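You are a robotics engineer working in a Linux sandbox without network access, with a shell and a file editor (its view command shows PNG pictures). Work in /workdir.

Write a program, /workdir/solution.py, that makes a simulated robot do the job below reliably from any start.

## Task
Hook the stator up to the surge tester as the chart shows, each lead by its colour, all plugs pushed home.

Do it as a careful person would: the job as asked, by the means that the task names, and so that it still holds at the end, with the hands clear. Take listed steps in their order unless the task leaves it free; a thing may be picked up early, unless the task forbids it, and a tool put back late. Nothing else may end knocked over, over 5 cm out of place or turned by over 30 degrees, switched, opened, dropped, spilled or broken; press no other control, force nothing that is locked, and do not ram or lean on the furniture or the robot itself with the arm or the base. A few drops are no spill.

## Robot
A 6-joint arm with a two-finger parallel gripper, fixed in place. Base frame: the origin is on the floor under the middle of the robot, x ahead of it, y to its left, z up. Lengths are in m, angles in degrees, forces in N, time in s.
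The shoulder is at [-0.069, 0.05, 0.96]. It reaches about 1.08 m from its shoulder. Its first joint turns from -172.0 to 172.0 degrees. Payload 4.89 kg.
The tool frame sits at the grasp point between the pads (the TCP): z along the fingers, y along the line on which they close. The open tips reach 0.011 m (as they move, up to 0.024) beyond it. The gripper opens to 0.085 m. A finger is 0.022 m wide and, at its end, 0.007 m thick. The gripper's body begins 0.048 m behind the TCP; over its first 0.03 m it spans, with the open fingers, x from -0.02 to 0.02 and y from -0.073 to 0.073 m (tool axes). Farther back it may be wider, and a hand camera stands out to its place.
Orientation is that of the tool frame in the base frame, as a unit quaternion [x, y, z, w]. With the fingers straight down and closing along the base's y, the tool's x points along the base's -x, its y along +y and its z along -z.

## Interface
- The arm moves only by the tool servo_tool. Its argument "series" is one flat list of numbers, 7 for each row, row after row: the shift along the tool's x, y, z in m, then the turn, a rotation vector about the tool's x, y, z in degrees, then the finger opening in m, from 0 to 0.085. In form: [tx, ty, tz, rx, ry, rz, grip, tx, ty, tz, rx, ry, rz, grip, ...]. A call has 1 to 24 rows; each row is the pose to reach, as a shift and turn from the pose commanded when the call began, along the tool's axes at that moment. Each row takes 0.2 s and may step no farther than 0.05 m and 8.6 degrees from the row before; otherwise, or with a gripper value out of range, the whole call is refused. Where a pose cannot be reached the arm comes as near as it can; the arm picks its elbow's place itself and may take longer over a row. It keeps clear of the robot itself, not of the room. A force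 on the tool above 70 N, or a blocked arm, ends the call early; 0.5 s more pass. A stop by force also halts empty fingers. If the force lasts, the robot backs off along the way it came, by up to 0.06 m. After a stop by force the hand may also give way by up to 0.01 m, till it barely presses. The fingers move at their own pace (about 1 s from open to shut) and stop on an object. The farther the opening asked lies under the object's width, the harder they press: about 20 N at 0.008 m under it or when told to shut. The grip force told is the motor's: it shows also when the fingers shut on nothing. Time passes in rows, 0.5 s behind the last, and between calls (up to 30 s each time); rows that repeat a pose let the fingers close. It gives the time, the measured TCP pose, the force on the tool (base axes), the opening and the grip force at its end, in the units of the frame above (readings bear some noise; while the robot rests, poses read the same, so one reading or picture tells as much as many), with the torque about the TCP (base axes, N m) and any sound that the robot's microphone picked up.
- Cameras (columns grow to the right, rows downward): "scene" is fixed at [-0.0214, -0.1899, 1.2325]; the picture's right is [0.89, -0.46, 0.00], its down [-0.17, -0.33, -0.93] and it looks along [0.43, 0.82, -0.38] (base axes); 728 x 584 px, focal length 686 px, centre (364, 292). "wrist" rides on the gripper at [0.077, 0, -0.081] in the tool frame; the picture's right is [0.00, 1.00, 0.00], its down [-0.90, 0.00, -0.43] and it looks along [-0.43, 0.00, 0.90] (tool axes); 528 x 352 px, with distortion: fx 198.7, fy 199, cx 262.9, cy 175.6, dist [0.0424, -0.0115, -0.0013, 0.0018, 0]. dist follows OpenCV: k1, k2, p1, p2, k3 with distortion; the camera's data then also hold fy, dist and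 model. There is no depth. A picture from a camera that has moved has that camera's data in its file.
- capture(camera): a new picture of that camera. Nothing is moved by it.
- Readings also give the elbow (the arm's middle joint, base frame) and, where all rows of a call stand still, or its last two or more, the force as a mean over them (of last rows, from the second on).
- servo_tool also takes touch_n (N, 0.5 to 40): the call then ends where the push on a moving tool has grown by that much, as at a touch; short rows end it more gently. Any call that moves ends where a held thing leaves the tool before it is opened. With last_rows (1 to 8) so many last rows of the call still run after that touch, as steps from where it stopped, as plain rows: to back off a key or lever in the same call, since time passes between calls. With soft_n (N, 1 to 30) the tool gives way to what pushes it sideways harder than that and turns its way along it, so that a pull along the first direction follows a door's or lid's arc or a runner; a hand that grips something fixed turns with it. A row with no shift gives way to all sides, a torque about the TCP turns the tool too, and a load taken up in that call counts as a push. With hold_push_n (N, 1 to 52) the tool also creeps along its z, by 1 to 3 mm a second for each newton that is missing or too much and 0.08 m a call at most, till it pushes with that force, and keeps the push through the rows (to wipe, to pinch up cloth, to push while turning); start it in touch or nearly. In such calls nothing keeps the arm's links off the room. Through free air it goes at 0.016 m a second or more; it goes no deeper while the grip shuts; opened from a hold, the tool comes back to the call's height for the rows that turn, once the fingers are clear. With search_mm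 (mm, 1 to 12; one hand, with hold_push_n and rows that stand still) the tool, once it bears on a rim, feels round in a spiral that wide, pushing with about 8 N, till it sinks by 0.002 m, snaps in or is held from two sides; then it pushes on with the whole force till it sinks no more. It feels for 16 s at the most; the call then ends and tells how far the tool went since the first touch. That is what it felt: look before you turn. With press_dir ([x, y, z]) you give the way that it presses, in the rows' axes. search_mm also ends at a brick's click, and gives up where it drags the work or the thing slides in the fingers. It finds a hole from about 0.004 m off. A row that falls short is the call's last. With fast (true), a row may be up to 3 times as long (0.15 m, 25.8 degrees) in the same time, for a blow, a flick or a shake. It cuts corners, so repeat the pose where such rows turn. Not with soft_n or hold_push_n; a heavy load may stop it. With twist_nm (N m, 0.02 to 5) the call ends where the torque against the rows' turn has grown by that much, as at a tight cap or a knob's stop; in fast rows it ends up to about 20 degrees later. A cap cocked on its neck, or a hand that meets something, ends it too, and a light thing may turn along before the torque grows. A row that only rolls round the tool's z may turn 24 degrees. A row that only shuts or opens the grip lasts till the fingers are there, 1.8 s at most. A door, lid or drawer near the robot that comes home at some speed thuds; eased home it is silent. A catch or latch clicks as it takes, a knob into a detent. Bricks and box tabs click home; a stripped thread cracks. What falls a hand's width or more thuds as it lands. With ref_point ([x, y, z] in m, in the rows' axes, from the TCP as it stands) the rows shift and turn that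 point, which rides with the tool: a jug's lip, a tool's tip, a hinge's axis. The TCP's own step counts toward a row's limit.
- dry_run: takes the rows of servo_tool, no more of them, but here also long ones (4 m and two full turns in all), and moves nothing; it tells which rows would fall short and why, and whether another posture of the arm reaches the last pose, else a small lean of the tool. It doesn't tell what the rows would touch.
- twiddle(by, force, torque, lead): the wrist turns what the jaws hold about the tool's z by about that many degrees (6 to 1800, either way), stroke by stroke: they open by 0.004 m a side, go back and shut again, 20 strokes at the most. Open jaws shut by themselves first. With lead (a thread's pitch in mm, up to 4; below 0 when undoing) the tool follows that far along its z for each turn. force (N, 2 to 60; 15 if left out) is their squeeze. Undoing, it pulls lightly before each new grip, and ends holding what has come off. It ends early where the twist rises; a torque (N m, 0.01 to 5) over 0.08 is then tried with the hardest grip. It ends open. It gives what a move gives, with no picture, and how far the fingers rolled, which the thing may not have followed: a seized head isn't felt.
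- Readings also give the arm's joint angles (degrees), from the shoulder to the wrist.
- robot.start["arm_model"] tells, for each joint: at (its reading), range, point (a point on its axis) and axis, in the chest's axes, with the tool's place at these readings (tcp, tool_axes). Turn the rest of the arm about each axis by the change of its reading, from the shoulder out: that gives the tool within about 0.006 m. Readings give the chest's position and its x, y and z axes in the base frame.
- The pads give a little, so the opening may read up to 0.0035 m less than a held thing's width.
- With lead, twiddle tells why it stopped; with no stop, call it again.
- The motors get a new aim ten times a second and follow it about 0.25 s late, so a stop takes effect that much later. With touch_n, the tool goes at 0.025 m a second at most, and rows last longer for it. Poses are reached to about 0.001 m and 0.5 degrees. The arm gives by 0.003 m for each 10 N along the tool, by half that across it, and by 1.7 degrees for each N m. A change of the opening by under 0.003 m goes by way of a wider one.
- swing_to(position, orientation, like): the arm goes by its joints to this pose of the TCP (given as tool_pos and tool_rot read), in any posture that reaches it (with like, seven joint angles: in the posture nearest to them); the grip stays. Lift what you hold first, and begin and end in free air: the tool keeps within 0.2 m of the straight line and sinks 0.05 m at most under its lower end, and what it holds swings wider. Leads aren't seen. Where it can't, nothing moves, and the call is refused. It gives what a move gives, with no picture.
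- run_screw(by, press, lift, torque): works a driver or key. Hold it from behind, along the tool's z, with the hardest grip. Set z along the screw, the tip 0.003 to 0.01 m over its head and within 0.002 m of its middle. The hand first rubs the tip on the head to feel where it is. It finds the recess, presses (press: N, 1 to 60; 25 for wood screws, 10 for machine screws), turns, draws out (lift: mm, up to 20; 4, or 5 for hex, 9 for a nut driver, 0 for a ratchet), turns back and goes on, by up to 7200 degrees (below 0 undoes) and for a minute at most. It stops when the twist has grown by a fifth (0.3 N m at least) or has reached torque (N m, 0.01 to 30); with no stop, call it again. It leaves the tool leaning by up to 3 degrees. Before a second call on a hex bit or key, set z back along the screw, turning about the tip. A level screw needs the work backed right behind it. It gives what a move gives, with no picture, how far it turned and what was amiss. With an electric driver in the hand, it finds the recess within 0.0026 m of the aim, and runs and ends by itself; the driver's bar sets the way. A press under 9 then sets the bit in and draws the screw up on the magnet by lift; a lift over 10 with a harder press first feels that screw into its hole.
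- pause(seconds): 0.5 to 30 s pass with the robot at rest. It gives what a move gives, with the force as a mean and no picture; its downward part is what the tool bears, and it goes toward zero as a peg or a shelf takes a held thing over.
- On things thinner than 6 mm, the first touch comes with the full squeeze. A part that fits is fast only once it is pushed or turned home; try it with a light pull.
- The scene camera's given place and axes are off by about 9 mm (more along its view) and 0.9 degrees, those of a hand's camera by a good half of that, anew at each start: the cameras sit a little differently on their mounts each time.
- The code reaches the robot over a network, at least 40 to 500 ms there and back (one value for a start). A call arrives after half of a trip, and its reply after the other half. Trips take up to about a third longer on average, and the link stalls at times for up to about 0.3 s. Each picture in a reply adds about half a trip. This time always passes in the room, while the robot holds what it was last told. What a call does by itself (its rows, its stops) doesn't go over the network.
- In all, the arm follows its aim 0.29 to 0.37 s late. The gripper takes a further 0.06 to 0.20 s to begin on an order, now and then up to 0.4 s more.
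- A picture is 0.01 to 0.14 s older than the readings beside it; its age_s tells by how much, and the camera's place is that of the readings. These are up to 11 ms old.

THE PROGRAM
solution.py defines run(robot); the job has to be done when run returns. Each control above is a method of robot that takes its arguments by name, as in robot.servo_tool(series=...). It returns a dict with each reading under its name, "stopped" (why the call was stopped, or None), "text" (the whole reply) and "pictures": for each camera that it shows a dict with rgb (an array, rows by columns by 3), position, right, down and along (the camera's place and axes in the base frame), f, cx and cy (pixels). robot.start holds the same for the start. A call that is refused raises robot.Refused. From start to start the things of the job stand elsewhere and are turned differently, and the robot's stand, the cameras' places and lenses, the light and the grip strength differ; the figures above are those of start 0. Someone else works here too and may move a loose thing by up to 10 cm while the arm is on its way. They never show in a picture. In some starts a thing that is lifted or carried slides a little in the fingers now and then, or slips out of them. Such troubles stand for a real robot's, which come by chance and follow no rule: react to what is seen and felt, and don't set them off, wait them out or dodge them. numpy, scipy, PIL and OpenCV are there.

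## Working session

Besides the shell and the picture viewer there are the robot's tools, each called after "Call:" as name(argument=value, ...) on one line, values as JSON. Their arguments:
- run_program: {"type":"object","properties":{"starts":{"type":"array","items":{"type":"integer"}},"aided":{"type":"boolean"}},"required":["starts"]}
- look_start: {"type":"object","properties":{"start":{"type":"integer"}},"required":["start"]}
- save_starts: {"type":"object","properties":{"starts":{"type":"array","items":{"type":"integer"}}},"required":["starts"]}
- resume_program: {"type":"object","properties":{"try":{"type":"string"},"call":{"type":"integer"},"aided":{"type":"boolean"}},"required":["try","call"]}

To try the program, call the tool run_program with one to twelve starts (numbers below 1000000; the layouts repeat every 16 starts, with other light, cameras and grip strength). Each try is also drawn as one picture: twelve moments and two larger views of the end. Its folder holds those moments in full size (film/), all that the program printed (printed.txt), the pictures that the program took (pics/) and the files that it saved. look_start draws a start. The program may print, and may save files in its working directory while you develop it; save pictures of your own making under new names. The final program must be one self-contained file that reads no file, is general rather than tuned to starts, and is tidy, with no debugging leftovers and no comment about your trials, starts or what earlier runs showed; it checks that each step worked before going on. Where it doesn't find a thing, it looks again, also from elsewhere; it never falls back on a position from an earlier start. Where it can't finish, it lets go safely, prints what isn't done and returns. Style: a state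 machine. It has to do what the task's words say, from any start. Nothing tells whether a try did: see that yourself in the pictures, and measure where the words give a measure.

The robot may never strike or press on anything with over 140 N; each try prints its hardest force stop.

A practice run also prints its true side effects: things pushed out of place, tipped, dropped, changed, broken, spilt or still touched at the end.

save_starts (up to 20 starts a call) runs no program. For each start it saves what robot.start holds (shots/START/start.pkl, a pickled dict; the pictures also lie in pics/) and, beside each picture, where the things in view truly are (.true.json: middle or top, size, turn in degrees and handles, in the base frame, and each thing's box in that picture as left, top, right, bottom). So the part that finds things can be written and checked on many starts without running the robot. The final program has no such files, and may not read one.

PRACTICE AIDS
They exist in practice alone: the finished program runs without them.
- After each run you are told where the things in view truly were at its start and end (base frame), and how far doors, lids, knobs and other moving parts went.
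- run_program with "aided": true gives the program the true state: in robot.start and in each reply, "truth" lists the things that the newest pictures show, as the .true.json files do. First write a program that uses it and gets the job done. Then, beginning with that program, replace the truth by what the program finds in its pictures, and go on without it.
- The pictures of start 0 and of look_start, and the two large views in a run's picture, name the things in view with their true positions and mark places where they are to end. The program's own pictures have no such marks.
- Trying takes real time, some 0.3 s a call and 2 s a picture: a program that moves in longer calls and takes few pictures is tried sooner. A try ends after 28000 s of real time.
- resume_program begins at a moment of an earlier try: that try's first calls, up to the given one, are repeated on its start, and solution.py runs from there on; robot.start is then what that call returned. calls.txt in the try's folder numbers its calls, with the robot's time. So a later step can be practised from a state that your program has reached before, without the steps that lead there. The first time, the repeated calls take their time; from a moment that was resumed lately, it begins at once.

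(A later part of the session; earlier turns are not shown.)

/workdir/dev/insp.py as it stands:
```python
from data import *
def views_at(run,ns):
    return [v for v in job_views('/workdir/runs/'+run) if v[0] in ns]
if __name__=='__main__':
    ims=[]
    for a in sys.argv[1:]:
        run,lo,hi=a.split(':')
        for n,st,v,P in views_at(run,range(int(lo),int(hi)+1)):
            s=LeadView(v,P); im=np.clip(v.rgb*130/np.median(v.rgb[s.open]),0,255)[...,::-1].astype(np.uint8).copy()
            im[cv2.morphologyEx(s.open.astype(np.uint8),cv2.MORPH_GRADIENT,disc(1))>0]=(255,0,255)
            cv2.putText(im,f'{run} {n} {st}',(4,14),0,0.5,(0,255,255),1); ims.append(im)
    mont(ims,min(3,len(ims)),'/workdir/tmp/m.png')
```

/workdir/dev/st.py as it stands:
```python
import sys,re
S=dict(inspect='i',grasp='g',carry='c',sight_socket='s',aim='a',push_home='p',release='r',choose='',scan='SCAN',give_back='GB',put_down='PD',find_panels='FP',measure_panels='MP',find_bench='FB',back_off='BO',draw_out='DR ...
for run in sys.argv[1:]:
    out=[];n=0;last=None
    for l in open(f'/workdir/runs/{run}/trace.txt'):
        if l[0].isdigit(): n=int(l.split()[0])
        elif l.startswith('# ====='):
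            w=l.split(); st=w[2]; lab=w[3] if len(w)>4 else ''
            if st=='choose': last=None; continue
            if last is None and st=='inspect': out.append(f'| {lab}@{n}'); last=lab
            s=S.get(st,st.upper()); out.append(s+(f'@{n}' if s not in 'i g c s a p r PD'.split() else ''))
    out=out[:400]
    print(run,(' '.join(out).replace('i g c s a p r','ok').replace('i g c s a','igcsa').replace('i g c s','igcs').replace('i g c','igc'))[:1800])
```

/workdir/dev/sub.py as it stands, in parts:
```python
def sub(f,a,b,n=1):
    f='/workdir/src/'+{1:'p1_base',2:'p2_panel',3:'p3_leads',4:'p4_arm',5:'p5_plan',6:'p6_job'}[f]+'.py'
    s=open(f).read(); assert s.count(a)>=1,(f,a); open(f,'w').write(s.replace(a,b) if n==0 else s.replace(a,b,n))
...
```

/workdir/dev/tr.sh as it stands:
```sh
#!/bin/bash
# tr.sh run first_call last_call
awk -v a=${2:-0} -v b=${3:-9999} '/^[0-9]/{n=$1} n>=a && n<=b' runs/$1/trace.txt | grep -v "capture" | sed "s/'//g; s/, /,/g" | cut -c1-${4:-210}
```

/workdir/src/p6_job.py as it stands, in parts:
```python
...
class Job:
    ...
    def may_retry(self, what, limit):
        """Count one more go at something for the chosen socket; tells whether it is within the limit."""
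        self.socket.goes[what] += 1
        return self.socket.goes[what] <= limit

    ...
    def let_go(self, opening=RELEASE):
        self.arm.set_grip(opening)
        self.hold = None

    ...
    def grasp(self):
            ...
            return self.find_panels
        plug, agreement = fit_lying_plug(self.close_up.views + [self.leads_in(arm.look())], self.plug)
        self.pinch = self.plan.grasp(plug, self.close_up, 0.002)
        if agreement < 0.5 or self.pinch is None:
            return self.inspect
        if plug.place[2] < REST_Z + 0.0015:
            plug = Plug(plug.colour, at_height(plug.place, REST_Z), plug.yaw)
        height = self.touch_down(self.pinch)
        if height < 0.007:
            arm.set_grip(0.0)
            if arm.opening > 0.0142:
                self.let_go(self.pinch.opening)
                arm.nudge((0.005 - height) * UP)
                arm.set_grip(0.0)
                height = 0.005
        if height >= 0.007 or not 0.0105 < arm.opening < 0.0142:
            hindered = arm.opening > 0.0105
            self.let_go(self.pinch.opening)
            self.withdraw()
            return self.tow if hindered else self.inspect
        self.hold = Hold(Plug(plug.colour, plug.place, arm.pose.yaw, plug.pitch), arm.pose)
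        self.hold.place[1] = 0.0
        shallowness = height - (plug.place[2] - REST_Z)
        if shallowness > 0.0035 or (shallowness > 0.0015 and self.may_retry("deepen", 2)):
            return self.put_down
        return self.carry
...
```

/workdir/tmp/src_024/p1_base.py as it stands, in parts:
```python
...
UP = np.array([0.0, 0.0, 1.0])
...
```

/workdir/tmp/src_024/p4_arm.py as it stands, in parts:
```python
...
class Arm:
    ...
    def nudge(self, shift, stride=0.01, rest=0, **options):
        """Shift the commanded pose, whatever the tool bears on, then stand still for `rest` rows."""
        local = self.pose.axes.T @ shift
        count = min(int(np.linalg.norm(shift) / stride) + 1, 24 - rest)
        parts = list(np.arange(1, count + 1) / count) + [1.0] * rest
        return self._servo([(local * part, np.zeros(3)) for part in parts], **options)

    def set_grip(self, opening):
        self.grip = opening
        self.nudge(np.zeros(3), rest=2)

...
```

```bash
cd /workdir && dev/tr.sh 025_start97 335 358 175; echo; dev/tr.sh 025_start122 128 150 175; echo;  dev/tr.sh 025_start113 360 372 175
```

```text
# refit -> [hold[-1.5,0.0,22.7] y0.0 t20.2,hold[-2.8,0.9,22.3] y0.0 t26.6,1.0]
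# roll_at -> 0.0
336 t713.4 r7 {touch_n: 4} p[0.269,-0.6975,0.8003] F[0.2,-0.2,-0.5] w0.0125 g32.0 
337 t714.5 r1  p[0.2712,-0.6983,0.8001] F[-0.9,0.2,0.2] w0.0125 g31.9 
338 t715.5 r1  p[0.271,-0.6989,0.8008] F[-0.5,0.6,0.4] w0.0125 g31.9 
339 t716.6 r1  p[0.2722,-0.6989,0.8007] F[-0.4,1.0,0.2] w0.0125 g31.8 
# ===== push_home TH black cpu45
340 t718.2 r6 {touch_n: 3} p[0.2751,-0.7013,0.8005] F[-0.2,0.5,0.5] w0.0125 g31.9 {stopped: stopped in row 4: the force on the tool changed by as much a}
341 t723.1 r5 {hold_push_n: 9,search_mm: 5,press_dir: [-0.94,0.0,0.35]} p[0.2803,-0.7065,0.8022] F[-4.7,5.0,1.4] w0.0125 g31.7 {stopped: stopped in row 5: it sank and bears ag
342 t725.0 r5  p[0.2803,-0.7066,0.8023] F[-4.0,5.8,1.1] w0.0125 g31.6 
343 t726.9 r5  p[0.2807,-0.7067,0.8025] F[-11.2,10.7,0.4] w0.0125 g31.9 
344 t728.5 r4  p[0.2805,-0.7066,0.8021] F[-3.4,3.3,-0.2] w0.0125 g31.6 
# press -> [False,hold[-1.5,0.9,22.7] y0.0 t20.2,hold[-6.9,0.2,25.8] y0.0 t18.1]
345 t730.3 r4 {touch_n: 8} p[0.28,-0.7061,0.8021] F[-1.4,2.2,1.1] w0.0125 g32.0 {stopped: stopped in row 4: the force on the tool changed by as much a}
# ===== release TH black cpu45
346 t732.1 r3  p[0.2802,-0.7063,0.8029] F[-0.2,0.1,0.2] w0.0223 g0.1 
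347 t734.0 r5  p[0.2581,-0.6847,0.8634] F[0.0,-0.3,-0.1] w0.0223 g0.2 
# ===== choose TH black cpu45
# ===== reseat TH black cpu45
# roll_at -> 0.0
348 t735.1 r1  p[0.2582,-0.6834,0.8603] F[-0.2,-0.4,-0.6] w0.0223 g0.1 
349 t737.8 r3 {touch_n: 4} p[0.2765,-0.7024,0.8243] F[0.5,-0.9,-0.1] w0.0223 g0.1 
350 t739.6 r2 {touch_n: 3} p[0.2796,-0.7047,0.799] F[0.5,0.4,0.2] w0.0223 g0.0 
351 t740.7 r1 {touch_n: 3} p[0.2796,-0.7046,0.8] F[0.1,1.0,0.0] w0.0223 g0.0 
352 t742.6 r3  p[0.2793,-0.7048,0.8] F[-0.6,-0.6,-0.0] w0.0129 g32.0 
353 t744.6 r6  p[0.2809,-0.7068,0.7999] F[-4.7,6.4,1.2] w0.0129 g31.8 
354 t746.3 r4  p[0.2834,-0.7087,0.7999] F[-5.2,6.2,-0.1] w0.0129 g32.0 
355 t748.0 r4  p[0.2845,-0.7101,0.7998] F[-6.8,8.5,-0.1] w0.0129 g31.5 {heard: snap}
356 t749.7 r4  p[0.2848,-0.7105,0.7995] F[-12.1,12.8,0.2] w0.0129 g31.8 
357 t751.3 r4  p[0.2845,-0.7102,0.7994] F[-1.9,2.0,-3.4] w0.0129 g32.0 
# press -> [True,hold[-2.3,0.0,22.4] y0.0 t20.0,hold[-1.9,0.2,21.6] y0.1 t20.0]
# ===== release TH black cpu45
358 t753.6 r3  p[0.2845,-0.7102,0.7994] F[-0.1,0.3,-0.3] w0.0223 g0.0 

128 t256.2 r1  p[0.4717,0.6607,0.7975] F[-0.1,-0.6,-0.6] w0.0128 g38.9 
129 t257.2 r1  p[0.4724,0.6596,0.7983] F[-0.1,0.2,-0.9] w0.0128 g38.3 
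# ===== push_home B yellow cpu23
130 t258.7 r6 {touch_n: 3} p[0.4756,0.6608,0.7983] F[0.7,3.1,-0.7] w0.0128 g38.9 {stopped: stopped in row 4: the force on the tool changed by as much a}
131 t269.4 r5 {hold_push_n: 9,search_mm: 5,press_dir: [-0.88,0.03,0.48]} p[0.4842,0.6632,0.7992] F[-7.1,1.8,0.7] w0.0128 g38.7 {stopped: stopped in row 5: it sank and bears ag
132 t271.1 r5  p[0.4843,0.6633,0.7993] F[-9.2,-3.7,3.1] w0.0128 g39.0 
133 t272.7 r4  p[0.4844,0.6631,0.7995] F[-13.3,-1.7,1.5] w0.0128 g39.4 
134 t274.1 r3  p[0.4845,0.663,0.7996] F[-13.4,-0.4,-0.4] w0.0128 g38.9 
135 t275.5 r3  p[0.4846,0.6631,0.7997] F[-15.3,-2.0,-0.1] w0.0128 g38.4 
136 t277.0 r4  p[0.4845,0.6627,0.7996] F[-4.7,1.6,-1.8] w0.0128 g38.9 
# press -> [False,hold[-1.6,0.7,22.4] y1.9 t28.8,hold[-6.6,-1.1,25.4] y3.0 t25.5]
137 t278.6 r4 {touch_n: 8} p[0.4841,0.6629,0.7996] F[7.4,0.4,-3.3] w0.0128 g38.8 
# ===== back_off B yellow cpu23
138 t281.7 r7 {touch_n: 14} p[0.4293,0.661,0.819] F[0.1,-0.5,0.2] w0.0128 g38.7 
# ===== carry B yellow cpu23
# way_round -> [P[0.404,0.6587,0.8834] y-1 t31]
139 t285.4 r5 {touch_n: 4} p[0.4041,0.6593,0.8842] F[-0.1,0.5,-0.4] w0.0128 g38.5 
# ===== sight_socket B yellow cpu23
# is_in_place -> True
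# ===== aim B yellow cpu23
141 t288.8 r4 {touch_n: 4} p[0.4132,0.6576,0.8259] F[0.8,-0.8,0.5] w0.0128 g38.8 
# refit -> [hold[-1.6,0.7,22.4] y1.9 t28.8,hold[-1.8,0.5,22.2] y0.6 t23.6,1.0]
# roll_at -> 0.0
143 t293.1 r8 {touch_n: 4} p[0.4678,0.6595,0.7982] F[-0.9,0.3,0.1] w0.0128 g38.9 
144 t294.1 r1  p[0.4726,0.6606,0.7983] F[-0.4,0.2,-0.8] w0.0128 g38.5 
145 t295.1 r1  p[0.4725,0.6606,0.7982] F[0.3,0.0,0.5] w0.0128 g38.7 
# ===== push_home B yellow cpu23
146 t296.4 r6 {touch_n: 3} p[0.4731,0.6608,0.7978] F[-0.9,0.1,-1.4] w0.0128 g39.3 {stopped: stopped in row 3: the force on the tool changed by as much a}
147 t313.8 r5 {hold_push_n: 9,search_mm: 5,press_dir: [-0.87,0.04,0.48]} p[0.476,0.6624,0.7922] F[-7.7,-0.1,-0.2] w0.0128 g38.6 {the tool went since the first touch: [0.0024,0
# ===== back_off B yellow cpu23
148 t317.1 r7 {touch_n: 14} p[0.4283,0.6597,0.8133] F[-0.1,-0.6,-0.6] w0.0128 g38.7 
# ===== give_back B yellow cpu23
# ===== put_down B yellow cpu23
# free_spot -> yellow@[0.4507,0.6898,0.7465] y25.9 p0.0
# way_round -> [P[0.4384,0.69,0.813] y26 t20]
150 t319.8 r6 {touch_n: 4} p[0.4371,0.6903,0.8134] F[0.2,-0.3,-0.7] w0.0128 g38.4 

# is_in_place -> True
# ===== aim B yellow cpu46
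361 t778.0 r4 {touch_n: 4} p[0.4862,-0.4586,0.824] F[-0.1,0.1,-0.5] w0.0125 g27.4 
# refit -> [hold[-2.0,0.0,22.9] y0.0 t20.2,hold[-0.1,-1.6,27.9] y0.4 t34.3,0.5526]
# roll_at -> 0.0
363 t782.5 r8 {touch_n: 4} p[0.524,-0.4954,0.8036] F[1.2,0.0,-0.3] w0.0125 g26.9 
364 t783.6 r1  p[0.527,-0.4964,0.8039] F[0.2,0.2,-0.9] w0.0125 g27.2 
# ===== push_home B yellow cpu46
365 t785.0 r6 {touch_n: 3} p[0.5281,-0.4979,0.8039] F[-0.8,0.5,-0.4] w0.0125 g26.9 {stopped: stopped in row 3: the force on the tool changed by as much a}
366 t802.4 r5 {hold_push_n: 9,search_mm: 5,press_dir: [-0.83,0.01,0.56]} p[0.526,-0.5006,0.8089] F[-5.6,5.5,-0.2] w0.0125 g26.3 {the tool went since the first touch: [-0.0023,
# ===== back_off B yellow cpu46
367 t805.5 r7 {touch_n: 14} p[0.4913,-0.4666,0.829] F[0.0,0.4,-0.2] w0.0125 g26.6 
# ===== carry B yellow cpu46
# way_round -> [P[0.4781,-0.4496,0.8889] y-45 t31]
368 t809.1 r5 {touch_n: 4} p[0.4777,-0.4485,0.8881] F[-0.2,-0.9,-0.1] w0.0125 g27.2 
# ===== sight_socket B yellow cpu46
# is_in_place -> True
# ===== aim B yellow cpu46
370 t812.7 r4 {touch_n: 4} p[0.4885,-0.4593,0.8303] F[0.5,0.2,-0.3] w0.0125 g27.0 
# refit -> [hold[-0.1,-1.6,27.9] y0.4 t34.3,hold[-5.1,-1.0,22.0] y0.5 t58.9,0.6842]
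# roll_at -> None
# ===== give_back B yellow cpu46
# ===== put_down B yellow cpu47
# free_spot -> yellow@[0.457,-0.5286,0.7465] y-44.0 p0.0
# way_round -> [P[0.4533,-0.5235,0.8302] y-44 t20]
```

```bash
cd /workdir && dev/tr.sh 025_start122 393 522 150 | grep "^#" | head -70; dev/py dev/insp.py 025_start122:393:500
```

```text
# ===== choose EARTH green cpu29
# ===== inspect V yellow cpu29
# loose_plugs -> [yellow@[0.3538,0.2373,0.7465] y277.2 p-0.0 c13]
# replace_plug -> yellow@[0.3538,0.2373,0.7465] y277.2 p-0.0 c13
# ===== inspect V yellow cpu30
# loose_plugs -> [yellow@[0.3534,0.2374,0.7465] y277.2 p-0.0 c17]
# replace_plug -> yellow@[0.3534,0.2374,0.7465] y277.2 p-0.0 c17
# grasp -> pinch P[0.3521,0.2472,0.7668] y277 t20 w24 cr0.07
# ===== grasp V yellow cpu30
# grasp -> pinch P[0.3525,0.2471,0.7668] y277 t20 w24 cr0.08
# touch_down -> -0.0006
# ===== put_down V yellow cpu30
# free_spot -> yellow@[0.3934,0.242,0.7465] y-83.3 p0.0
# way_round -> [P[0.3918,0.2543,0.7933] y-83 t20]
# replace_plug -> yellow@[0.3543,0.2376,0.7465] y-83.3 p0.0
# ===== inspect V yellow cpu31
# loose_plugs -> [yellow@[0.3563,0.245,0.7465] y283.6 p-0.0 c16]
# replace_plug -> yellow@[0.3563,0.245,0.7465] y283.6 p-0.0 c16
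# grasp -> pinch P[0.3529,0.2542,0.7668] y292 t20 w27 cr0.11
# ===== grasp V yellow cpu31
# grasp -> pinch P[0.3529,0.2543,0.7668] y291 t20 w27 cr0.11
# touch_down -> -0.0011
# ===== put_down V yellow cpu31
# free_spot -> yellow@[0.3968,0.2499,0.7465] y-69.0 p0.0
# way_round -> [P[0.3932,0.2585,0.7933] y-69 t20]
# replace_plug -> yellow@[0.3566,0.2457,0.7465] y-69.0 p0.0
# ===== inspect V yellow cpu31
# loose_plugs -> [yellow@[0.3535,0.2481,0.7465] y285.4 p-0.0 c18]
# replace_plug -> yellow@[0.3535,0.2481,0.7465] y285.4 p-0.0 c18
# grasp -> pinch P[0.3488,0.2567,0.7668] y301 t20 w30 cr0.39
# ===== grasp V yellow cpu32
# grasp -> pinch P[0.3488,0.2568,0.7668] y301 t20 w30 cr0.40
# touch_down -> -0.0013
# ===== inspect V yellow cpu32
# loose_plugs -> [yellow@[0.3549,0.2501,0.7465] y292.3 p0.0 c18]
# replace_plug -> yellow@[0.3549,0.2501,0.7465] y292.3 p0.0 c18
# grasp -> pinch P[0.3491,0.2581,0.7668] y308 t20 w30 cr0.50
# ===== grasp V yellow cpu32
# grasp -> pinch P[0.3485,0.2586,0.7668] y308 t20 w30 cr0.53
# touch_down -> -0.0011
# ===== inspect V yellow cpu32
# loose_plugs -> [yellow@[0.3538,0.2495,0.7465] y289.6 p0.0 c19]
# replace_plug -> yellow@[0.3538,0.2495,0.7465] y289.6 p0.0 c19
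# grasp -> pinch P[0.3484,0.2578,0.7668] y306 t20 w30 cr0.60
# ===== grasp V yellow cpu33
# grasp -> pinch P[0.3484,0.2571,0.7668] y306 t20 w30 cr0.58
# touch_down -> -0.0013
# ===== inspect V yellow cpu33
# loose_plugs -> [yellow@[0.3546,0.2484,0.7465] y289.5 p0.0 c18]
# replace_plug -> yellow@[0.3546,0.2484,0.7465] y289.5 p0.0 c18
# grasp -> pinch P[0.3493,0.2566,0.7668] y306 t20 w30 cr0.79
# ===== grasp V yellow cpu33
# grasp -> pinch P[0.3483,0.2572,0.7668] y306 t20 w30 cr0.82
# touch_down -> -0.0013
# ===== inspect V yellow cpu33
# loose_plugs -> [yellow@[0.3549,0.2473,0.7465] y288.2 p0.0 c19]
# replace_plug -> yellow@[0.3549,0.2473,0.7465] y288.2 p0.0 c19
# grasp -> pinch P[0.3498,0.2556,0.7668] y304 t20 w30 cr1.00
# ===== grasp V yellow cpu34
# ===== postpone V yellow cpu34
# ===== choose V yellow cpu34
# ===== inspect U red cpu34
```

```bash
cd /workdir && dev/tr.sh 025_start122 402 416 150; dev/tr.sh 025_start122 452 460 150; dev/py dev/insp.py 025_start122:393:470
```

```text
402 t836.4 r2  p[0.2952,0.2089,0.9006] F[-0.3,-0.4,-0.4] w0.0307 g0.1 
403 t838.0 r4  p[0.3527,0.2472,0.9006] F[0.5,0.3,0.8] w0.0241 g0.0 
404 t842.1 r3 {touch_n: 8} p[0.3504,0.2463,0.8169] F[-0.3,0.7,0.2] w0.0241 g0.2 
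# grasp -> pinch P[0.3525,0.2471,0.7668] y277 t20 w24 cr0.08
406 t844.3 r2 {touch_n: 4} p[0.3525,0.2469,0.7898] F[0.9,0.5,0.4] w0.0241 g0.1 
407 t845.3 r1 {touch_n: 4} p[0.3519,0.2472,0.789] F[0.2,0.3,-0.1] w0.0241 g0.0 
408 t846.9 r4 {touch_n: 3} p[0.3514,0.2481,0.7716] F[0.1,-0.2,-1.0] w0.0241 g0.1 
409 t848.8 r8 {touch_n: 2} p[0.3515,0.2481,0.7665] F[0.4,0.3,-0.3] w0.0241 g0.1 {stopped: stopped in row 7: the force on the tool changed by as much a
410 t849.8 r1  p[0.3515,0.2495,0.7674] F[0.0,-0.4,0.1] w0.0241 g0.0 
# touch_down -> -0.0006
411 t856.0 r3  p[0.3515,0.2493,0.7671] F[-0.0,0.0,-0.2] w0.0156 g38.8 
412 t857.8 r3  p[0.3515,0.2493,0.7671] F[-0.0,-0.0,-0.1] w0.024 g0.0 
413 t858.7 r1  p[0.3514,0.2493,0.7725] F[0.5,-0.3,-0.2] w0.024 g0.0 
414 t860.5 r3  p[0.3515,0.2495,0.7736] F[0.1,-0.1,2.8] w0.0113 g38.9 
# ===== put_down V yellow cpu30
# free_spot -> yellow@[0.3934,0.242,0.7465] y-83.3 p0.0
# way_round -> [P[0.3918,0.2543,0.7933] y-83 t20]
415 t861.9 r4 {touch_n: 4} p[0.3528,0.2501,0.7784] F[2.0,1.4,13.0] w0.0 g28.9 {stopped: stopped in row 1: the force on the tool changed by as much a}
416 t862.9 r2 {touch_n: 2.5} p[0.3521,0.2498,0.7787] F[-0.5,1.9,1.4] w0.0 g28.9 {stopped: stopped in row 2: the force on the tool changed by as much a
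# replace_plug -> yellow@[0.3543,0.2376,0.7465] y-83.3 p0.0
452 t921.6 r4 {touch_n: 3} p[0.3474,0.2556,0.7721] F[-0.6,-0.1,-0.2] w0.03 g0.1 
453 t923.9 r8 {touch_n: 2} p[0.3486,0.2553,0.7658] F[-0.6,0.1,1.3] w0.03 g0.0 {stopped: stopped in row 8: the force on the tool changed by as much a}
454 t924.9 r1  p[0.3485,0.2552,0.7668] F[0.0,0.2,0.7] w0.03 g0.0 
# touch_down -> -0.0013
455 t926.9 r3  p[0.3484,0.2553,0.767] F[-0.3,0.2,0.4] w0.0158 g38.4 
456 t928.6 r3  p[0.3485,0.2554,0.7671] F[-0.1,0.2,0.1] w0.0293 g0.1 
457 t929.6 r1  p[0.3484,0.2555,0.772] F[-0.1,0.3,0.2] w0.0293 g0.0 
458 t931.6 r3  p[0.3495,0.2569,0.7785] F[0.2,-0.6,9.7] w0.0 g29.2 
459 t934.2 r3  p[0.3495,0.2569,0.7789] F[-0.2,-0.0,0.1] w0.03 g0.0 
460 t935.8 r4  p[0.3482,0.2564,0.835] F[-0.2,-0.4,-0.6] w0.03 g0.1 
# ===== inspect V yellow cpu32
```

View /workdir/tmp/m.png

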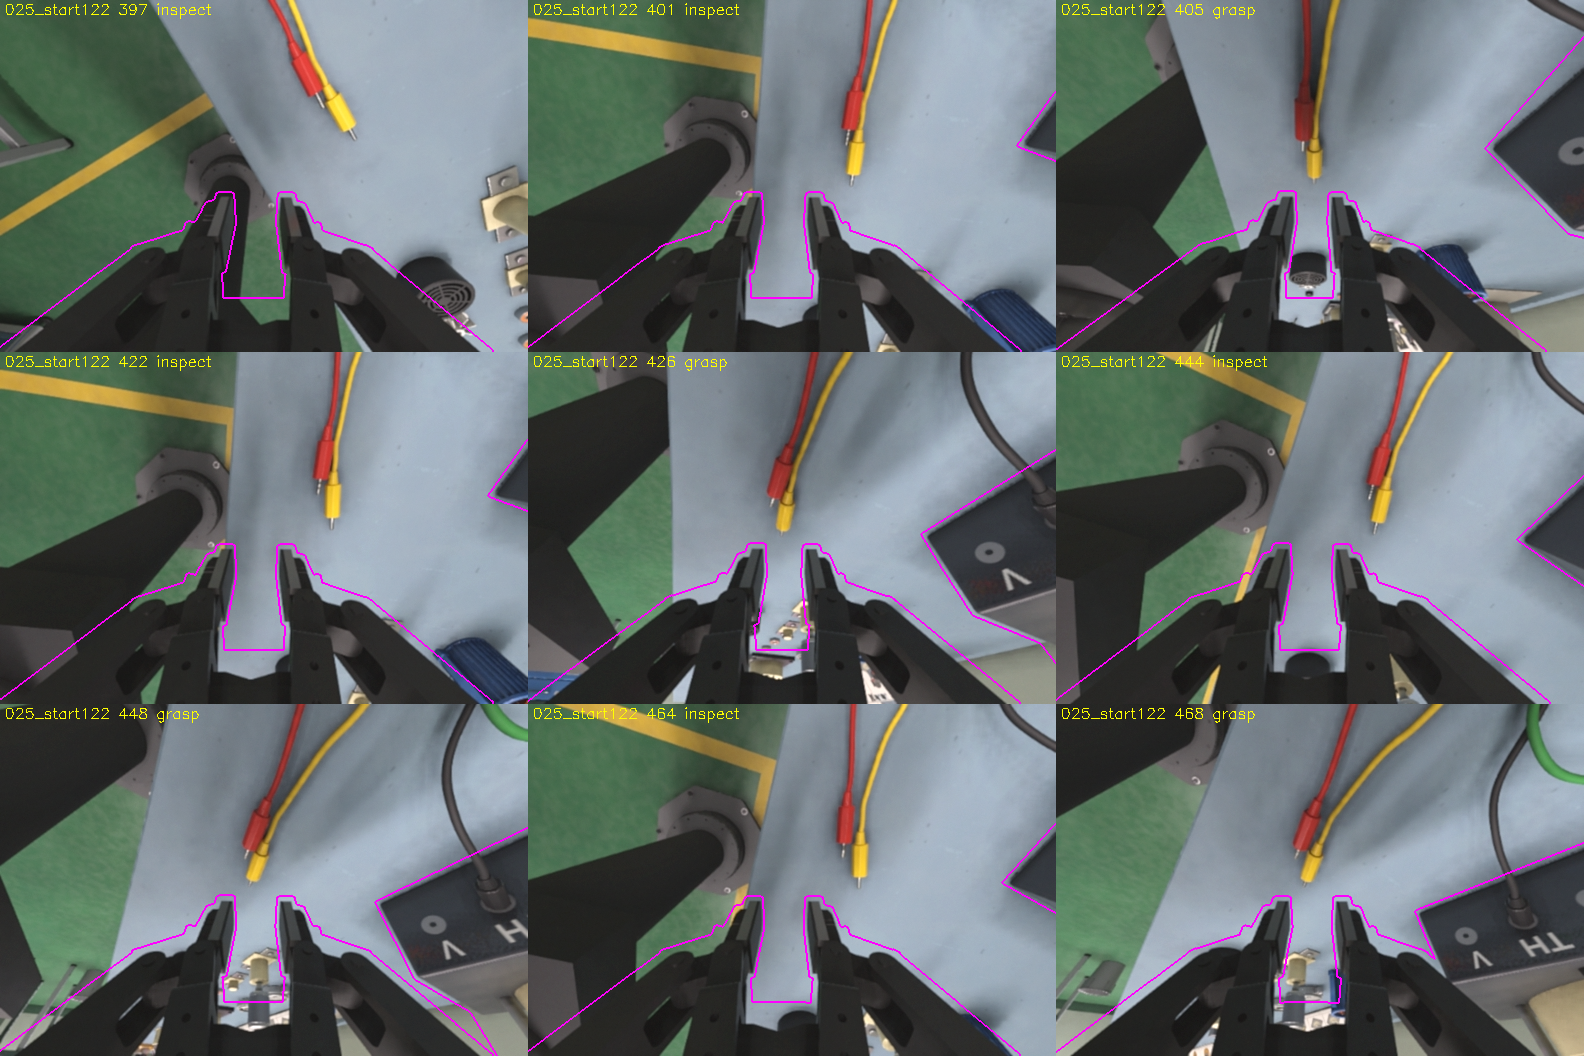

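```bash
cd /workdir && dev/py - <<'E'
import sys; sys.path.insert(0,'dev')
from sub import *
sub(6,'''        if height < 0.007:
            arm.set_grip(0.0)
            if arm.opening > 0.0142:
                self.let_go(self.pinch.opening)
                arm.nudge((0.005 - height) * UP)
                arm.set_grip(0.0)
                height = 0.005
        if height >= 0.007 or not 0.0105 < arm.opening < 0.0142:
            hindered = arm.opening > 0.0105
''','''        if height < 0.007:
            arm.set_grip(0.0)
        hindered = arm.opening > 0.0142
        if hindered and height < 0.005 and self.may_retry("grip higher", 1):
            self.let_go(self.pinch.opening)
            arm.nudge((0.005 - max(height, 0.0)) * UP)
            arm.set_grip(0.0)
            height = 0.005
        if not 0.0105 < arm.opening < 0.0142:
''')
E
grep -n "def grasp(self):" -A38 src/p6_job.py; grep -n "opening = " src/p5_plan.py; dev/build.sh
```

```text
503:    def grasp(self):
504-        """Look once more from the grasp's own direction, come down around the plug and shut the fingers."""
505-        arm = self.arm
506-        if not self.may_retry("grasp", 6):
507-            return self.postpone
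508-        if not self.travel(self.pinch.pose.shifted(0.05 * UP), self.pinch.opening):
509-            return self.find_panels
510-        plug, agreement = fit_lying_plug(self.close_up.views + [self.leads_in(arm.look())], self.plug)
511-        self.pinch = self.plan.grasp(plug, self.close_up, 0.002)
512-        if agreement < 0.5 or self.pinch is None:
513-            return self.inspect
514-        if plug.place[2] < REST_Z + 0.0015:
515-            plug = Plug(plug.colour, at_height(plug.place, REST_Z), plug.yaw)
516-        height = self.touch_down(self.pinch)
517-        if height < 0.007:
518-            arm.set_grip(0.0)
519-        hindered = arm.opening > 0.0142
520-        if hindered and height < 0.005 and self.may_retry("grip higher", 1):
521-            self.let_go(self.pinch.opening)
522-            arm.nudge((0.005 - max(height, 0.0)) * UP)
523-            arm.set_grip(0.0)
524-            height = 0.005
525-        if not 0.0105 < arm.opening < 0.0142:
526-            self.let_go(self.pinch.opening)
527-            self.withdraw()
528-            return self.tow if hindered else self.inspect
529-        self.hold = Hold(Plug(plug.colour, plug.place, arm.pose.yaw, plug.pitch), arm.pose)
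530-        self.hold.place[1] = 0.0
531-        shallowness = height - (plug.place[2] - REST_Z)
532-        if shallowness > 0.0035 or (shallowness > 0.0015 and self.may_retry("deepen", 2)):
533-            return self.put_down
534-        return self.carry
535-
536-    def give_back(self):
537-        """Map what lies under the hand, so that the plug can be put down there."""
538-        self.close_up = self.map_of([self.arm.look()], self.arm.pose.place, 0.2)
539-        return self.put_down
540-
541-    def put_down(self):
165:                opening = 2 * BODY_RADIUS + play + 0.02 * np.tan(rad(abs(skew)))
182:                opening = 2 * CABLE_RADIUS + play + 0.02 * np.tan(rad(abs(skew)))
199:                opening = 0.015 + 0.022 * np.tan(rad(abs(skew)))
```

Call:
run_program(starts=[128,131,132,133,134,135,136,137])

```text
start 128: the program ran to its end; ended at 907 s after 434 calls; force stops 0; side effects: none; picture: runs/026_start128/film.png
truly, at the start (base frame, m): red test lead middle [0.297, 0.558, 0.743]; red test plug middle [0.296, 0.816, 0.746], turned 3.0 degrees; red test plug middle [0.298, 0.3, 0.746], turned 7.0 degrees; yellow test lead middle [0.374, 0.655, 0.743]; yellow test plug middle [0.395, 0.909, 0.746], turned -7.0 degrees; yellow test plug middle [0.358, 0.4, 0.746], turned 170.0 degrees; blue test lead middle [0.266, 0.575, 0.743]; blue test plug middle [0.262, 0.833, 0.746], turned 3.0 degrees; blue test plug middle [0.269, 0.317, 0.746], turned 172.0 degrees; black test lead middle [0.449, 0.467, 0.743]; black test plug middle [0.423, 0.723, 0.746], turned 8.0 degrees; black test plug middle [0.474, 0.21, 0.746], turned 172.0 degrees; green test lead middle [0.366, 0.652, 0.744]; green test plug middle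 [0.439, 0.898, 0.746], turned 167.0 degrees; green test plug middle [0.318, 0.401, 0.746], turned -3.0 degrees; small rotor middle [0.41, 0.125, 0.807], turned -90.0 degrees
truly, at the end (base frame, m): red test lead middle [0.36, 0.58, 0.757]; red test plug middle [0.466, 0.758, 0.78], turned -84.0 degrees; red test plug middle [0.454, 0.415, 0.78], turned 99.0 degrees; yellow test lead middle [0.384, 0.531, 0.761]; yellow test plug middle [0.466, 0.718, 0.78], turned -84.0 degrees; yellow test plug middle [0.465, 0.335, 0.78], turned -82.0 degrees; blue test lead middle [0.325, 0.581, 0.758]; blue test plug middle [0.465, 0.678, 0.78], turned -71.0 degrees; blue test plug middle [0.443, 0.494, 0.78], turned -99.0 degrees; black test lead middle [0.361, 0.466, 0.757]; black test plug middle [0.465, 0.638, 0.78], turned -90.0 degrees; black test plug middle [0.459, 0.375, 0.78], turned -93.0 degrees; green test lead middle [0.335, 0.554, 0.76]; green test plug middle [0.465, 0.598, 0.78], turned -89.0 degrees; green test plug middle [0.448, 0.454, 0.78], turned -82.0 degrees; stator contact block middle [0.56, 0.43, 0.831], turned -82.0 degrees
All ten plugs are home.
10 seated; {'scan': 2, 'inspect': 14, 'draw_out': 1, 'give_back': 1, 'put_down': 3, 'reseat': 1, 'check': 1} pushes 10 last finish

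start 131: the program ran to its end; ended at 867 s after 330 calls; force stops 0; side effects: none; picture: runs/026_start131/film.png
truly, at the start (base frame, m): red test lead middle [0.396, 0.66, 0.743]; red test plug middle [0.412, 0.917, 0.746], turned 2.0 degrees; red test plug middle [0.377, 0.402, 0.746], turned 23.0 degrees; yellow test lead middle [0.467, 0.572, 0.743]; yellow test plug middle [0.471, 0.83, 0.746], turned 1.0 degrees; yellow test plug middle [0.462, 0.314, 0.746], turned 176.0 degrees; blue test lead middle [0.341, 0.521, 0.743]; blue test plug middle [0.342, 0.779, 0.746], turned 2.0 degrees; blue test plug middle [0.338, 0.263, 0.746], turned 172.0 degrees; black test lead middle [0.511, 0.504, 0.743]; black test plug middle [0.498, 0.762, 0.746], turned 4.0 degrees; black test plug middle [0.522, 0.247, 0.746], turned 170.0 degrees; green test lead middle [0.406, 0.579, 0.743]; green test plug middle [0.338, 0.822, 0.746], turned 31.0 degrees; green test plug middle [0.423, 0.323, 0.746], turned -179.0 degrees
truly, at the end (base frame, m): red test lead middle [0.454, 0.598, 0.763]; red test plug middle [0.555, 0.749, 0.78], turned 90.0 degrees; red test plug middle [0.563, 0.428, 0.78], turned 78.0 degrees; yellow test lead middle [0.452, 0.537, 0.756]; yellow test plug middle [0.553, 0.709, 0.78], turned 3.0 degrees; yellow test plug middle [0.547, 0.35, 0.78], turned -106.0 degrees; blue test lead middle [0.433, 0.592, 0.761]; blue test plug middle [0.551, 0.669, 0.78], turned -97.0 degrees; blue test plug middle [0.58, 0.506, 0.78], turned -104.0 degrees; black test lead middle [0.429, 0.517, 0.755]; black test plug middle [0.549, 0.629, 0.78], turned -90.0 degrees; black test plug middle [0.555, 0.389, 0.78], turned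 -103.0 degrees; green test lead middle [0.445, 0.557, 0.762]; green test plug middle [0.548, 0.589, 0.78], turned -95.0 degrees; green test plug middle [0.572, 0.467, 0.78], turned 78.0 degrees; stator contact block middle [0.668, 0.406, 0.831], turned -102.0 degrees
All ten plugs are home.
10 seated; {'scan': 1, 'inspect': 11, 'check': 1} pushes 10 last finish

start 132: the program ran to its end; ended at 1731 s after 752 calls; force stops 0; side effects: none; picture: runs/026_start132/film.png
truly, at the start (base frame, m): red test lead middle [0.551, -0.289, 0.743]; red test plug middle [0.552, -0.031, 0.746], turned 2.0 degrees; red test plug middle [0.548, -0.547, 0.746], turned 9.0 degrees; yellow test lead middle [0.653, -0.179, 0.743]; yellow test plug middle [0.631, 0.078, 0.746], turned 5.0 degrees; yellow test plug middle [0.669, -0.437, 0.746], turned 177.0 degrees; blue test lead middle [0.58, -0.387, 0.744]; blue test plug middle [0.517, -0.137, 0.746], turned 13.0 degrees; blue test plug middle [0.641, -0.638, 0.746], turned -167.0 degrees; black test lead middle [0.698, -0.346, 0.743]; black test plug middle [0.661, -0.091, 0.746], turned 10.0 degrees; black test plug middle [0.733, -0.602, 0.746], turned 174.0 degrees; green test lead middle [0.635, -0.277, 0.743]; green test plug middle [0.591, -0.022, 0.746], turned 13.0 degrees; green test plug middle [0.68, -0.531, 0.746], turned 128.0 degrees
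truly, at the end (base frame, m): red test lead middle [0.639, -0.236, 0.757]; red test plug middle [0.757, -0.08, 0.78], turned -89.0 degrees; red test plug middle [0.74, -0.407, 0.78], turned 118.0 degrees; yellow test lead middle [0.671, -0.297, 0.758]; yellow test plug middle [0.754, -0.12, 0.78], turned 58.0 degrees; yellow test plug middle [0.726, -0.486, 0.78], turned -101.0 degrees; blue test lead middle [0.624, -0.254, 0.759]; blue test plug middle [0.752, -0.16, 0.78], turned -93.0 degrees; blue test plug middle [0.755, -0.329, 0.78], turned -102.0 degrees; black test lead middle [0.659, -0.277, 0.756]; black test plug middle [0.75, -0.2, 0.78], turned -101.0 degrees; black test plug middle [0.733, -0.447, 0.78], turned 82.0 degrees; green test lead middle [0.684, -0.248, 0.757]; green test plug middle [0.748, -0.24, 0.78], turned -99.0 degrees; green test plug middle [0.747, -0.368, 0.78], turned -106.0 degrees; stator contact block middle [0.846, -0.427, 0.831], turned -100.0 degrees
All ten plugs are home.
10 seated; {'scan': 3, 'inspect': 28, 'tow': 10, 'draw_out': 7, 'postpone': 1, 'lost': 1, 'give_back': 1, 'put_down': 2, 'check': 2, 'reseat': 1} pushes 10 last finish

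start 133: the program ran to its end; ended at 1281 s after 545 calls; force stops 0; side effects: none; picture: runs/026_start133/film.png
truly, at the start (base frame, m): red test lead middle [0.344, -0.526, 0.744]; red test plug middle [0.513, -0.333, 0.746], turned -40.0 degrees; red test plug middle [0.17, -0.713, 0.747], turned 160.0 degrees; yellow test lead middle [0.466, -0.561, 0.743]; yellow test plug middle [0.647, -0.381, 0.746], turned -41.0 degrees; yellow test plug middle [0.281, -0.733, 0.747], turned -63.0 degrees; blue test lead middle [0.29, -0.589, 0.744]; blue test plug middle [0.477, -0.413, 0.746], turned 136.0 degrees; blue test plug middle [0.107, -0.769, 0.746], turned -42.0 degrees; black test lead middle [0.358, -0.741, 0.743]; black test plug middle [0.544, -0.562, 0.746], turned -44.0 degrees; black test plug middle [0.173, -0.921, 0.746], turned 130.0 degrees; green test lead middle [0.396, -0.61, 0.744]; green test plug middle [0.609, -0.471, 0.746], turned -71.0 degrees; green test plug middle [0.197, -0.772, 0.746], turned 126.0 degrees
truly, at the end (base frame, m): red test lead middle [0.363, -0.612, 0.759]; red test plug middle [0.562, -0.575, 0.78], turned 57.0 degrees; red test plug middle [0.313, -0.782, 0.78], turned 49.0 degrees; yellow test lead middle [0.328, -0.665, 0.758]; yellow test plug middle [0.541, -0.609, 0.78], turned 57.0 degrees; yellow test plug middle [0.258, -0.84, 0.78], turned 49.0 degrees; blue test lead middle [0.343, -0.612, 0.763]; blue test plug middle [0.52, -0.643, 0.78], turned 58.0 degrees; blue test plug middle [0.367, -0.723, 0.78], turned 49.0 degrees; black test lead middle [0.353, -0.644, 0.756]; black test plug middle [0.499, -0.677, 0.78], turned -126.0 degrees; black test plug middle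 [0.286, -0.811, 0.78], turned -126.0 degrees; green test lead middle [0.371, -0.628, 0.76]; green test plug middle [0.478, -0.711, 0.78], turned -121.0 degrees; green test plug middle [0.34, -0.753, 0.78], turned -133.0 degrees; stator contact block middle [0.391, -0.855, 0.831], turned -133.0 degrees
All ten plugs are home.
10 seated; {'scan': 3, 'inspect': 19, 'draw_out': 3, 'tow': 5, 'give_back': 2, 'put_down': 2, 'check': 2, 'reseat': 1} pushes 10 last finish

start 134: the program ran to its end; ended at 747 s after 365 calls; force stops 0; side effects: none; picture: runs/026_start134/film.png
truly, at the start (base frame, m): red test lead middle [0.368, 0.535, 0.743]; red test plug middle [0.38, 0.794, 0.746], turned -3.0 degrees; red test plug middle [0.358, 0.277, 0.746], turned 12.0 degrees; yellow test lead middle [0.369, 0.553, 0.744]; yellow test plug middle [0.327, 0.805, 0.746], turned -173.0 degrees; yellow test plug middle [0.401, 0.3, 0.746], turned 7.0 degrees; blue test lead middle [0.318, 0.472, 0.743]; blue test plug middle [0.323, 0.729, 0.746], turned 4.0 degrees; blue test plug middle [0.304, 0.214, 0.746], turned 175.0 degrees; black test lead middle [0.455, 0.51, 0.743]; black test plug middle [0.426, 0.766, 0.746], turned 9.0 degrees; black test plug middle [0.483, 0.253, 0.746], turned 173.0 degrees; green test lead middle [0.41, 0.405, 0.743]; green test plug middle [0.433, 0.66, 0.746], turned -15.0 degrees; green test plug middle [0.42, 0.148, 0.746], turned 156.0 degrees
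truly, at the end (base frame, m): red test lead middle [0.403, 0.482, 0.757]; red test plug middle [0.489, 0.644, 0.78], turned 96.0 degrees; red test plug middle [0.532, 0.318, 0.78], turned 83.0 degrees; yellow test lead middle [0.41, 0.425, 0.756]; yellow test plug middle [0.49, 0.604, 0.78], turned 92.0 degrees; yellow test plug middle [0.521, 0.239, 0.78], turned 83.0 degrees; blue test lead middle [0.386, 0.475, 0.76]; blue test plug middle [0.492, 0.564, 0.78], turned -88.0 degrees; blue test plug middle [0.543, 0.397, 0.78], turned -99.0 degrees; black test lead middle [0.418, 0.432, 0.754]; black test plug middle [0.494, 0.524, 0.78], turned -91.0 degrees; black test plug middle [0.526, 0.278, 0.78], turned 85.0 degrees; green test lead middle [0.408, 0.421, 0.762]; green test plug middle [0.495, 0.485, 0.78], turned -85.0 degrees; green test plug middle [0.538, 0.357, 0.78], turned -98.0 degrees; stator contact block middle [0.638, 0.303, 0.831], turned -98.0 degrees
All ten plugs are home.
10 seated; {'scan': 1, 'inspect': 13, 'put_down': 1, 'check': 1} pushes 10 last finish

start 135: the program ran to its end; ended at 765 s after 336 calls; force stops 0; side effects: none; picture: runs/026_start135/film.png
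truly, at the start (base frame, m): red test lead middle [0.308, 0.47, 0.743]; red test plug middle [0.295, 0.728, 0.746], turned 6.0 degrees; red test plug middle [0.321, 0.212, 0.746], turned 9.0 degrees; yellow test lead middle [0.44, 0.678, 0.743]; yellow test plug middle [0.451, 0.935, 0.746], turned 0.0 degrees; yellow test plug middle [0.428, 0.42, 0.746], turned 173.0 degrees; blue test lead middle [0.251, 0.585, 0.743]; blue test plug middle [0.26, 0.843, 0.746], turned 0.0 degrees; blue test plug middle [0.241, 0.327, 0.746], turned 169.0 degrees; black test lead middle [0.383, 0.548, 0.743]; black test plug middle [0.398, 0.806, 0.746], turned -3.0 degrees; black test plug middle [0.366, 0.29, 0.746], turned 168.0 degrees; green test lead middle [0.415, 0.503, 0.743]; green test plug middle [0.405, 0.759, 0.746], turned 11.0 degrees; green test plug middle [0.401, 0.245, 0.746], turned 116.0 degrees; surge tester middle [0.578, 0.662, 0.803], turned -81.0 degrees
truly, at the end (base frame, m): red test lead middle [0.355, 0.565, 0.758]; red test plug middle [0.469, 0.726, 0.78], turned -81.0 degrees; red test plug middle [0.471, 0.415, 0.78], turned 85.0 degrees; yellow test lead middle [0.363, 0.51, 0.758]; yellow test plug middle [0.476, 0.686, 0.78], turned -80.0 degrees; yellow test plug middle [0.458, 0.336, 0.78], turned 89.0 degrees; blue test lead middle [0.349, 0.564, 0.76]; blue test plug middle [0.482, 0.647, 0.78], turned -86.0 degrees; blue test plug middle [0.483, 0.494, 0.78], turned 68.0 degrees; black test lead middle [0.368, 0.503, 0.759]; black test plug middle [0.488, 0.607, 0.78], turned -82.0 degrees; black test plug middle [0.465, 0.375, 0.78], turned -98.0 degrees; green test lead middle [0.353, 0.516, 0.762]; green test plug middle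 [0.494, 0.568, 0.78], turned -84.0 degrees; green test plug middle [0.477, 0.454, 0.78], turned -95.0 degrees; stator contact block middle [0.576, 0.399, 0.831], turned -99.0 degrees
All ten plugs are home.
10 seated; {'scan': 2, 'inspect': 13, 'check': 1} pushes 10 last finish

start 136: the program ran to its end; ended at 875 s after 396 calls; force stops 0; side effects: none; picture: runs/026_start136/film.png
truly, at the start (base frame, m): red test lead middle [0.361, 0.415, 0.743]; red test plug middle [0.336, 0.672, 0.746], turned 8.0 degrees; red test plug middle [0.385, 0.158, 0.746], turned 12.0 degrees; yellow test lead middle [0.448, 0.415, 0.744]; yellow test plug middle [0.424, 0.669, 0.747], turned 175.0 degrees; yellow test plug middle [0.475, 0.162, 0.746], turned 6.0 degrees; blue test lead middle [0.304, 0.539, 0.743]; blue test plug middle [0.302, 0.797, 0.746], turned 3.0 degrees; blue test plug middle [0.306, 0.281, 0.746], turned 172.0 degrees; black test lead middle [0.458, 0.552, 0.743]; black test plug middle [0.45, 0.81, 0.746], turned 0.0 degrees; black test plug middle [0.485, 0.297, 0.747], turned -158.0 degrees; green test lead middle [0.407, 0.459, 0.743]; green test plug middle [0.379, 0.715, 0.746], turned 8.0 degrees; green test plug middle [0.432, 0.202, 0.746], turned 174.0 degrees; small rotor middle [0.46, 0.075, 0.807], turned -90.0 degrees
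truly, at the end (base frame, m): red test lead middle [0.386, 0.502, 0.757]; red test plug middle [0.484, 0.693, 0.78], turned -74.0 degrees; red test plug middle [0.491, 0.366, 0.78], turned -100.0 degrees; yellow test lead middle [0.402, 0.451, 0.757]; yellow test plug middle [0.494, 0.655, 0.78], turned -74.0 degrees; yellow test plug middle [0.491, 0.286, 0.78], turned 104.0 degrees; blue test lead middle [0.366, 0.53, 0.758]; blue test plug middle [0.505, 0.616, 0.78], turned 103.0 degrees; blue test plug middle [0.49, 0.446, 0.78], turned -90.0 degrees; black test lead middle [0.402, 0.459, 0.758]; black test plug middle [0.515, 0.577, 0.78], turned -80.0 degrees; black test plug middle [0.491, 0.326, 0.78], turned -90.0 degrees; green test lead middle [0.41, 0.461, 0.757]; green test plug middle [0.525, 0.539, 0.78], turned -75.0 degrees; green test plug middle [0.49, 0.406, 0.78], turned -93.0 degrees; stator contact block middle [0.598, 0.367, 0.831], turned -89.0 degrees
All ten plugs are home.
10 seated; {'scan': 1, 'inspect': 13, 'draw_out': 1, 'put_down': 1, 'check': 2, 'reseat': 1} pushes 10 last finish

start 137: the program ran to its end; ended at 866 s after 364 calls; force stops 0; side effects: none; picture: runs/026_start137/film.png
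truly, at the start (base frame, m): red test lead middle [0.346, 0.67, 0.743]; red test plug middle [0.36, 0.926, 0.746], turned 0.0 degrees; red test plug middle [0.316, 0.417, 0.747], turned -7.0 degrees; yellow test lead middle [0.416, 0.542, 0.743]; yellow test plug middle [0.417, 0.799, 0.746], turned 2.0 degrees; yellow test plug middle [0.413, 0.284, 0.746], turned 177.0 degrees; blue test lead middle [0.33, 0.476, 0.743]; blue test plug middle [0.329, 0.722, 0.746], turned -25.0 degrees; blue test plug middle [0.377, 0.226, 0.746], turned 149.0 degrees; black test lead middle [0.471, 0.515, 0.743]; black test plug middle [0.485, 0.773, 0.746], turned -2.0 degrees; black test plug middle [0.454, 0.258, 0.746], turned 164.0 degrees; green test lead middle [0.379, 0.568, 0.743]; green test plug middle [0.381, 0.826, 0.746], turned 2.0 degrees; green test plug middle [0.388, 0.311, 0.746], turned 164.0 degrees
truly, at the end (base frame, m): red test lead middle [0.415, 0.598, 0.761]; red test plug middle [0.523, 0.743, 0.78], turned -101.0 degrees; red test plug middle [0.52, 0.424, 0.78], turned 69.0 degrees; yellow test lead middle [0.405, 0.538, 0.757]; yellow test plug middle [0.52, 0.703, 0.78], turned -91.0 degrees; yellow test plug middle [0.492, 0.348, 0.78], turned 79.0 degrees; blue test lead middle [0.41, 0.564, 0.76]; blue test plug middle [0.517, 0.663, 0.78], turned 87.0 degrees; blue test plug middle [0.547, 0.498, 0.78], turned -110.0 degrees; black test lead middle [0.418, 0.518, 0.76]; black test plug middle [0.514, 0.624, 0.78], turned -98.0 degrees; black test plug middle [0.506, 0.386, 0.78], turned 75.0 degrees; green test lead middle [0.403, 0.551, 0.76]; green test plug middle [0.511, 0.584, 0.78], turned 82.0 degrees; green test plug middle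 [0.533, 0.461, 0.78], turned 78.0 degrees; stator contact block middle [0.62, 0.387, 0.831], turned -110.0 degrees
All ten plugs are home.
10 seated; {'scan': 1, 'inspect': 12, 'draw_out': 1, 'put_down': 1, 'check': 1} pushes 10 last finish
```

```bash
cd /workdir && python3 dev/st.py 026_start128 026_start132 026_start133 026_start136; grep -A3 "fit_seated_plug" runs/026_start13[236]/trace.txt | grep "fit_seated" | awk -F'[][,]' '$3>0.0009{print $1,$2,$3,$4}' | cut -c1-120
```

```text
026_start128 FB@0 FP@0 MP@3 SCAN@17 | TH@23 ok | SENSE@53 i DRAW@57 ok | EARTH@97 ok | B@127 ok | V@160 igc GB@174 PD FP@179 SCAN@182 | V@188 ok | FRAME@218 i g PD ok | U@268 i g PD ok RESEAT@318 r | A@331 ok | W@363 ok | C@395 ok CHECK@427 FINISH@433
026_start132 FB@0 FP@0 MP@3 SCAN@16 | TH@22 ok | FRAME@52 ok | V@80 i g TOW@95 DRAW@99 i g TOW@126 i TOW@147 i ok | SENSE@199 i i g TOW@221 DRAW@225 i g TOW@249 DRAW@253 i g TOW@276 DRAW@280 i g TOW@307 DRAW@311 i g TOW@338 DRAW@342 i g TOW@367 DRAW@371 i g POST@387 | W@387 ok | B@418 i i g TOW@440 i igc LOST@475 SCAN@482 | B@489 igc GB@504 PD FP@509 SCAN@512 | EARTH@518 ok | B@548 i g PD ok | SENSE@596 ok | U@630 ok | A@662 ok | C@692 ok CHECK@725 RESEAT@731 r CHECK@743 FINISH@751
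026_start133 FB@0 FP@0 MP@3 SCAN@18 | SENSE@24 i DRAW@27 i ok | TH@71 ok | V@98 ok | EARTH@126 ok | FRAME@155 i g TOW@166 SCAN@170 | FRAME@177 i g TOW@191 SCAN@195 | FRAME@202 i g TOW@215 DRAW@219 i g TOW@245 i g TOW@278 DRAW@282 ok | W@327 ok | B@357 ok | A@384 ok | U@414 ok | C@443 igcsa GB@460 PD igcsa GB@484 PD ok CHECK@520 RESEAT@526 r CHECK@536 FINISH@544
026_start136 FB@0 FP@0 MP@3 SCAN@19 | TH@25 i DRAW@28 i g PD ok | V@90 ok | FRAME@121 ok | SENSE@153 i ok | B@190 ok | U@220 ok | EARTH@250 ok | A@279 ok | C@310 ok | W@340 ok CHECK@369 RESEAT@377 r CHECK@387 FINISH@395
runs/026_start132/trace.txt:# fit_seated_plug ->  black  0.0011  0.7193
runs/026_start132/trace.txt:# fit_seated_plug ->  black  0.001  0.6552
runs/026_start133/trace.txt:# fit_seated_plug ->  black  0.0012  0.75
runs/026_start133/trace.txt:# fit_seated_plug ->  black  0.0013  0.5818
runs/026_start136/trace.txt:# fit_seated_plug ->  black  0.001  0.6071
runs/026_start136/trace.txt:# fit_seated_plug ->  black  0.001  0.6875
```

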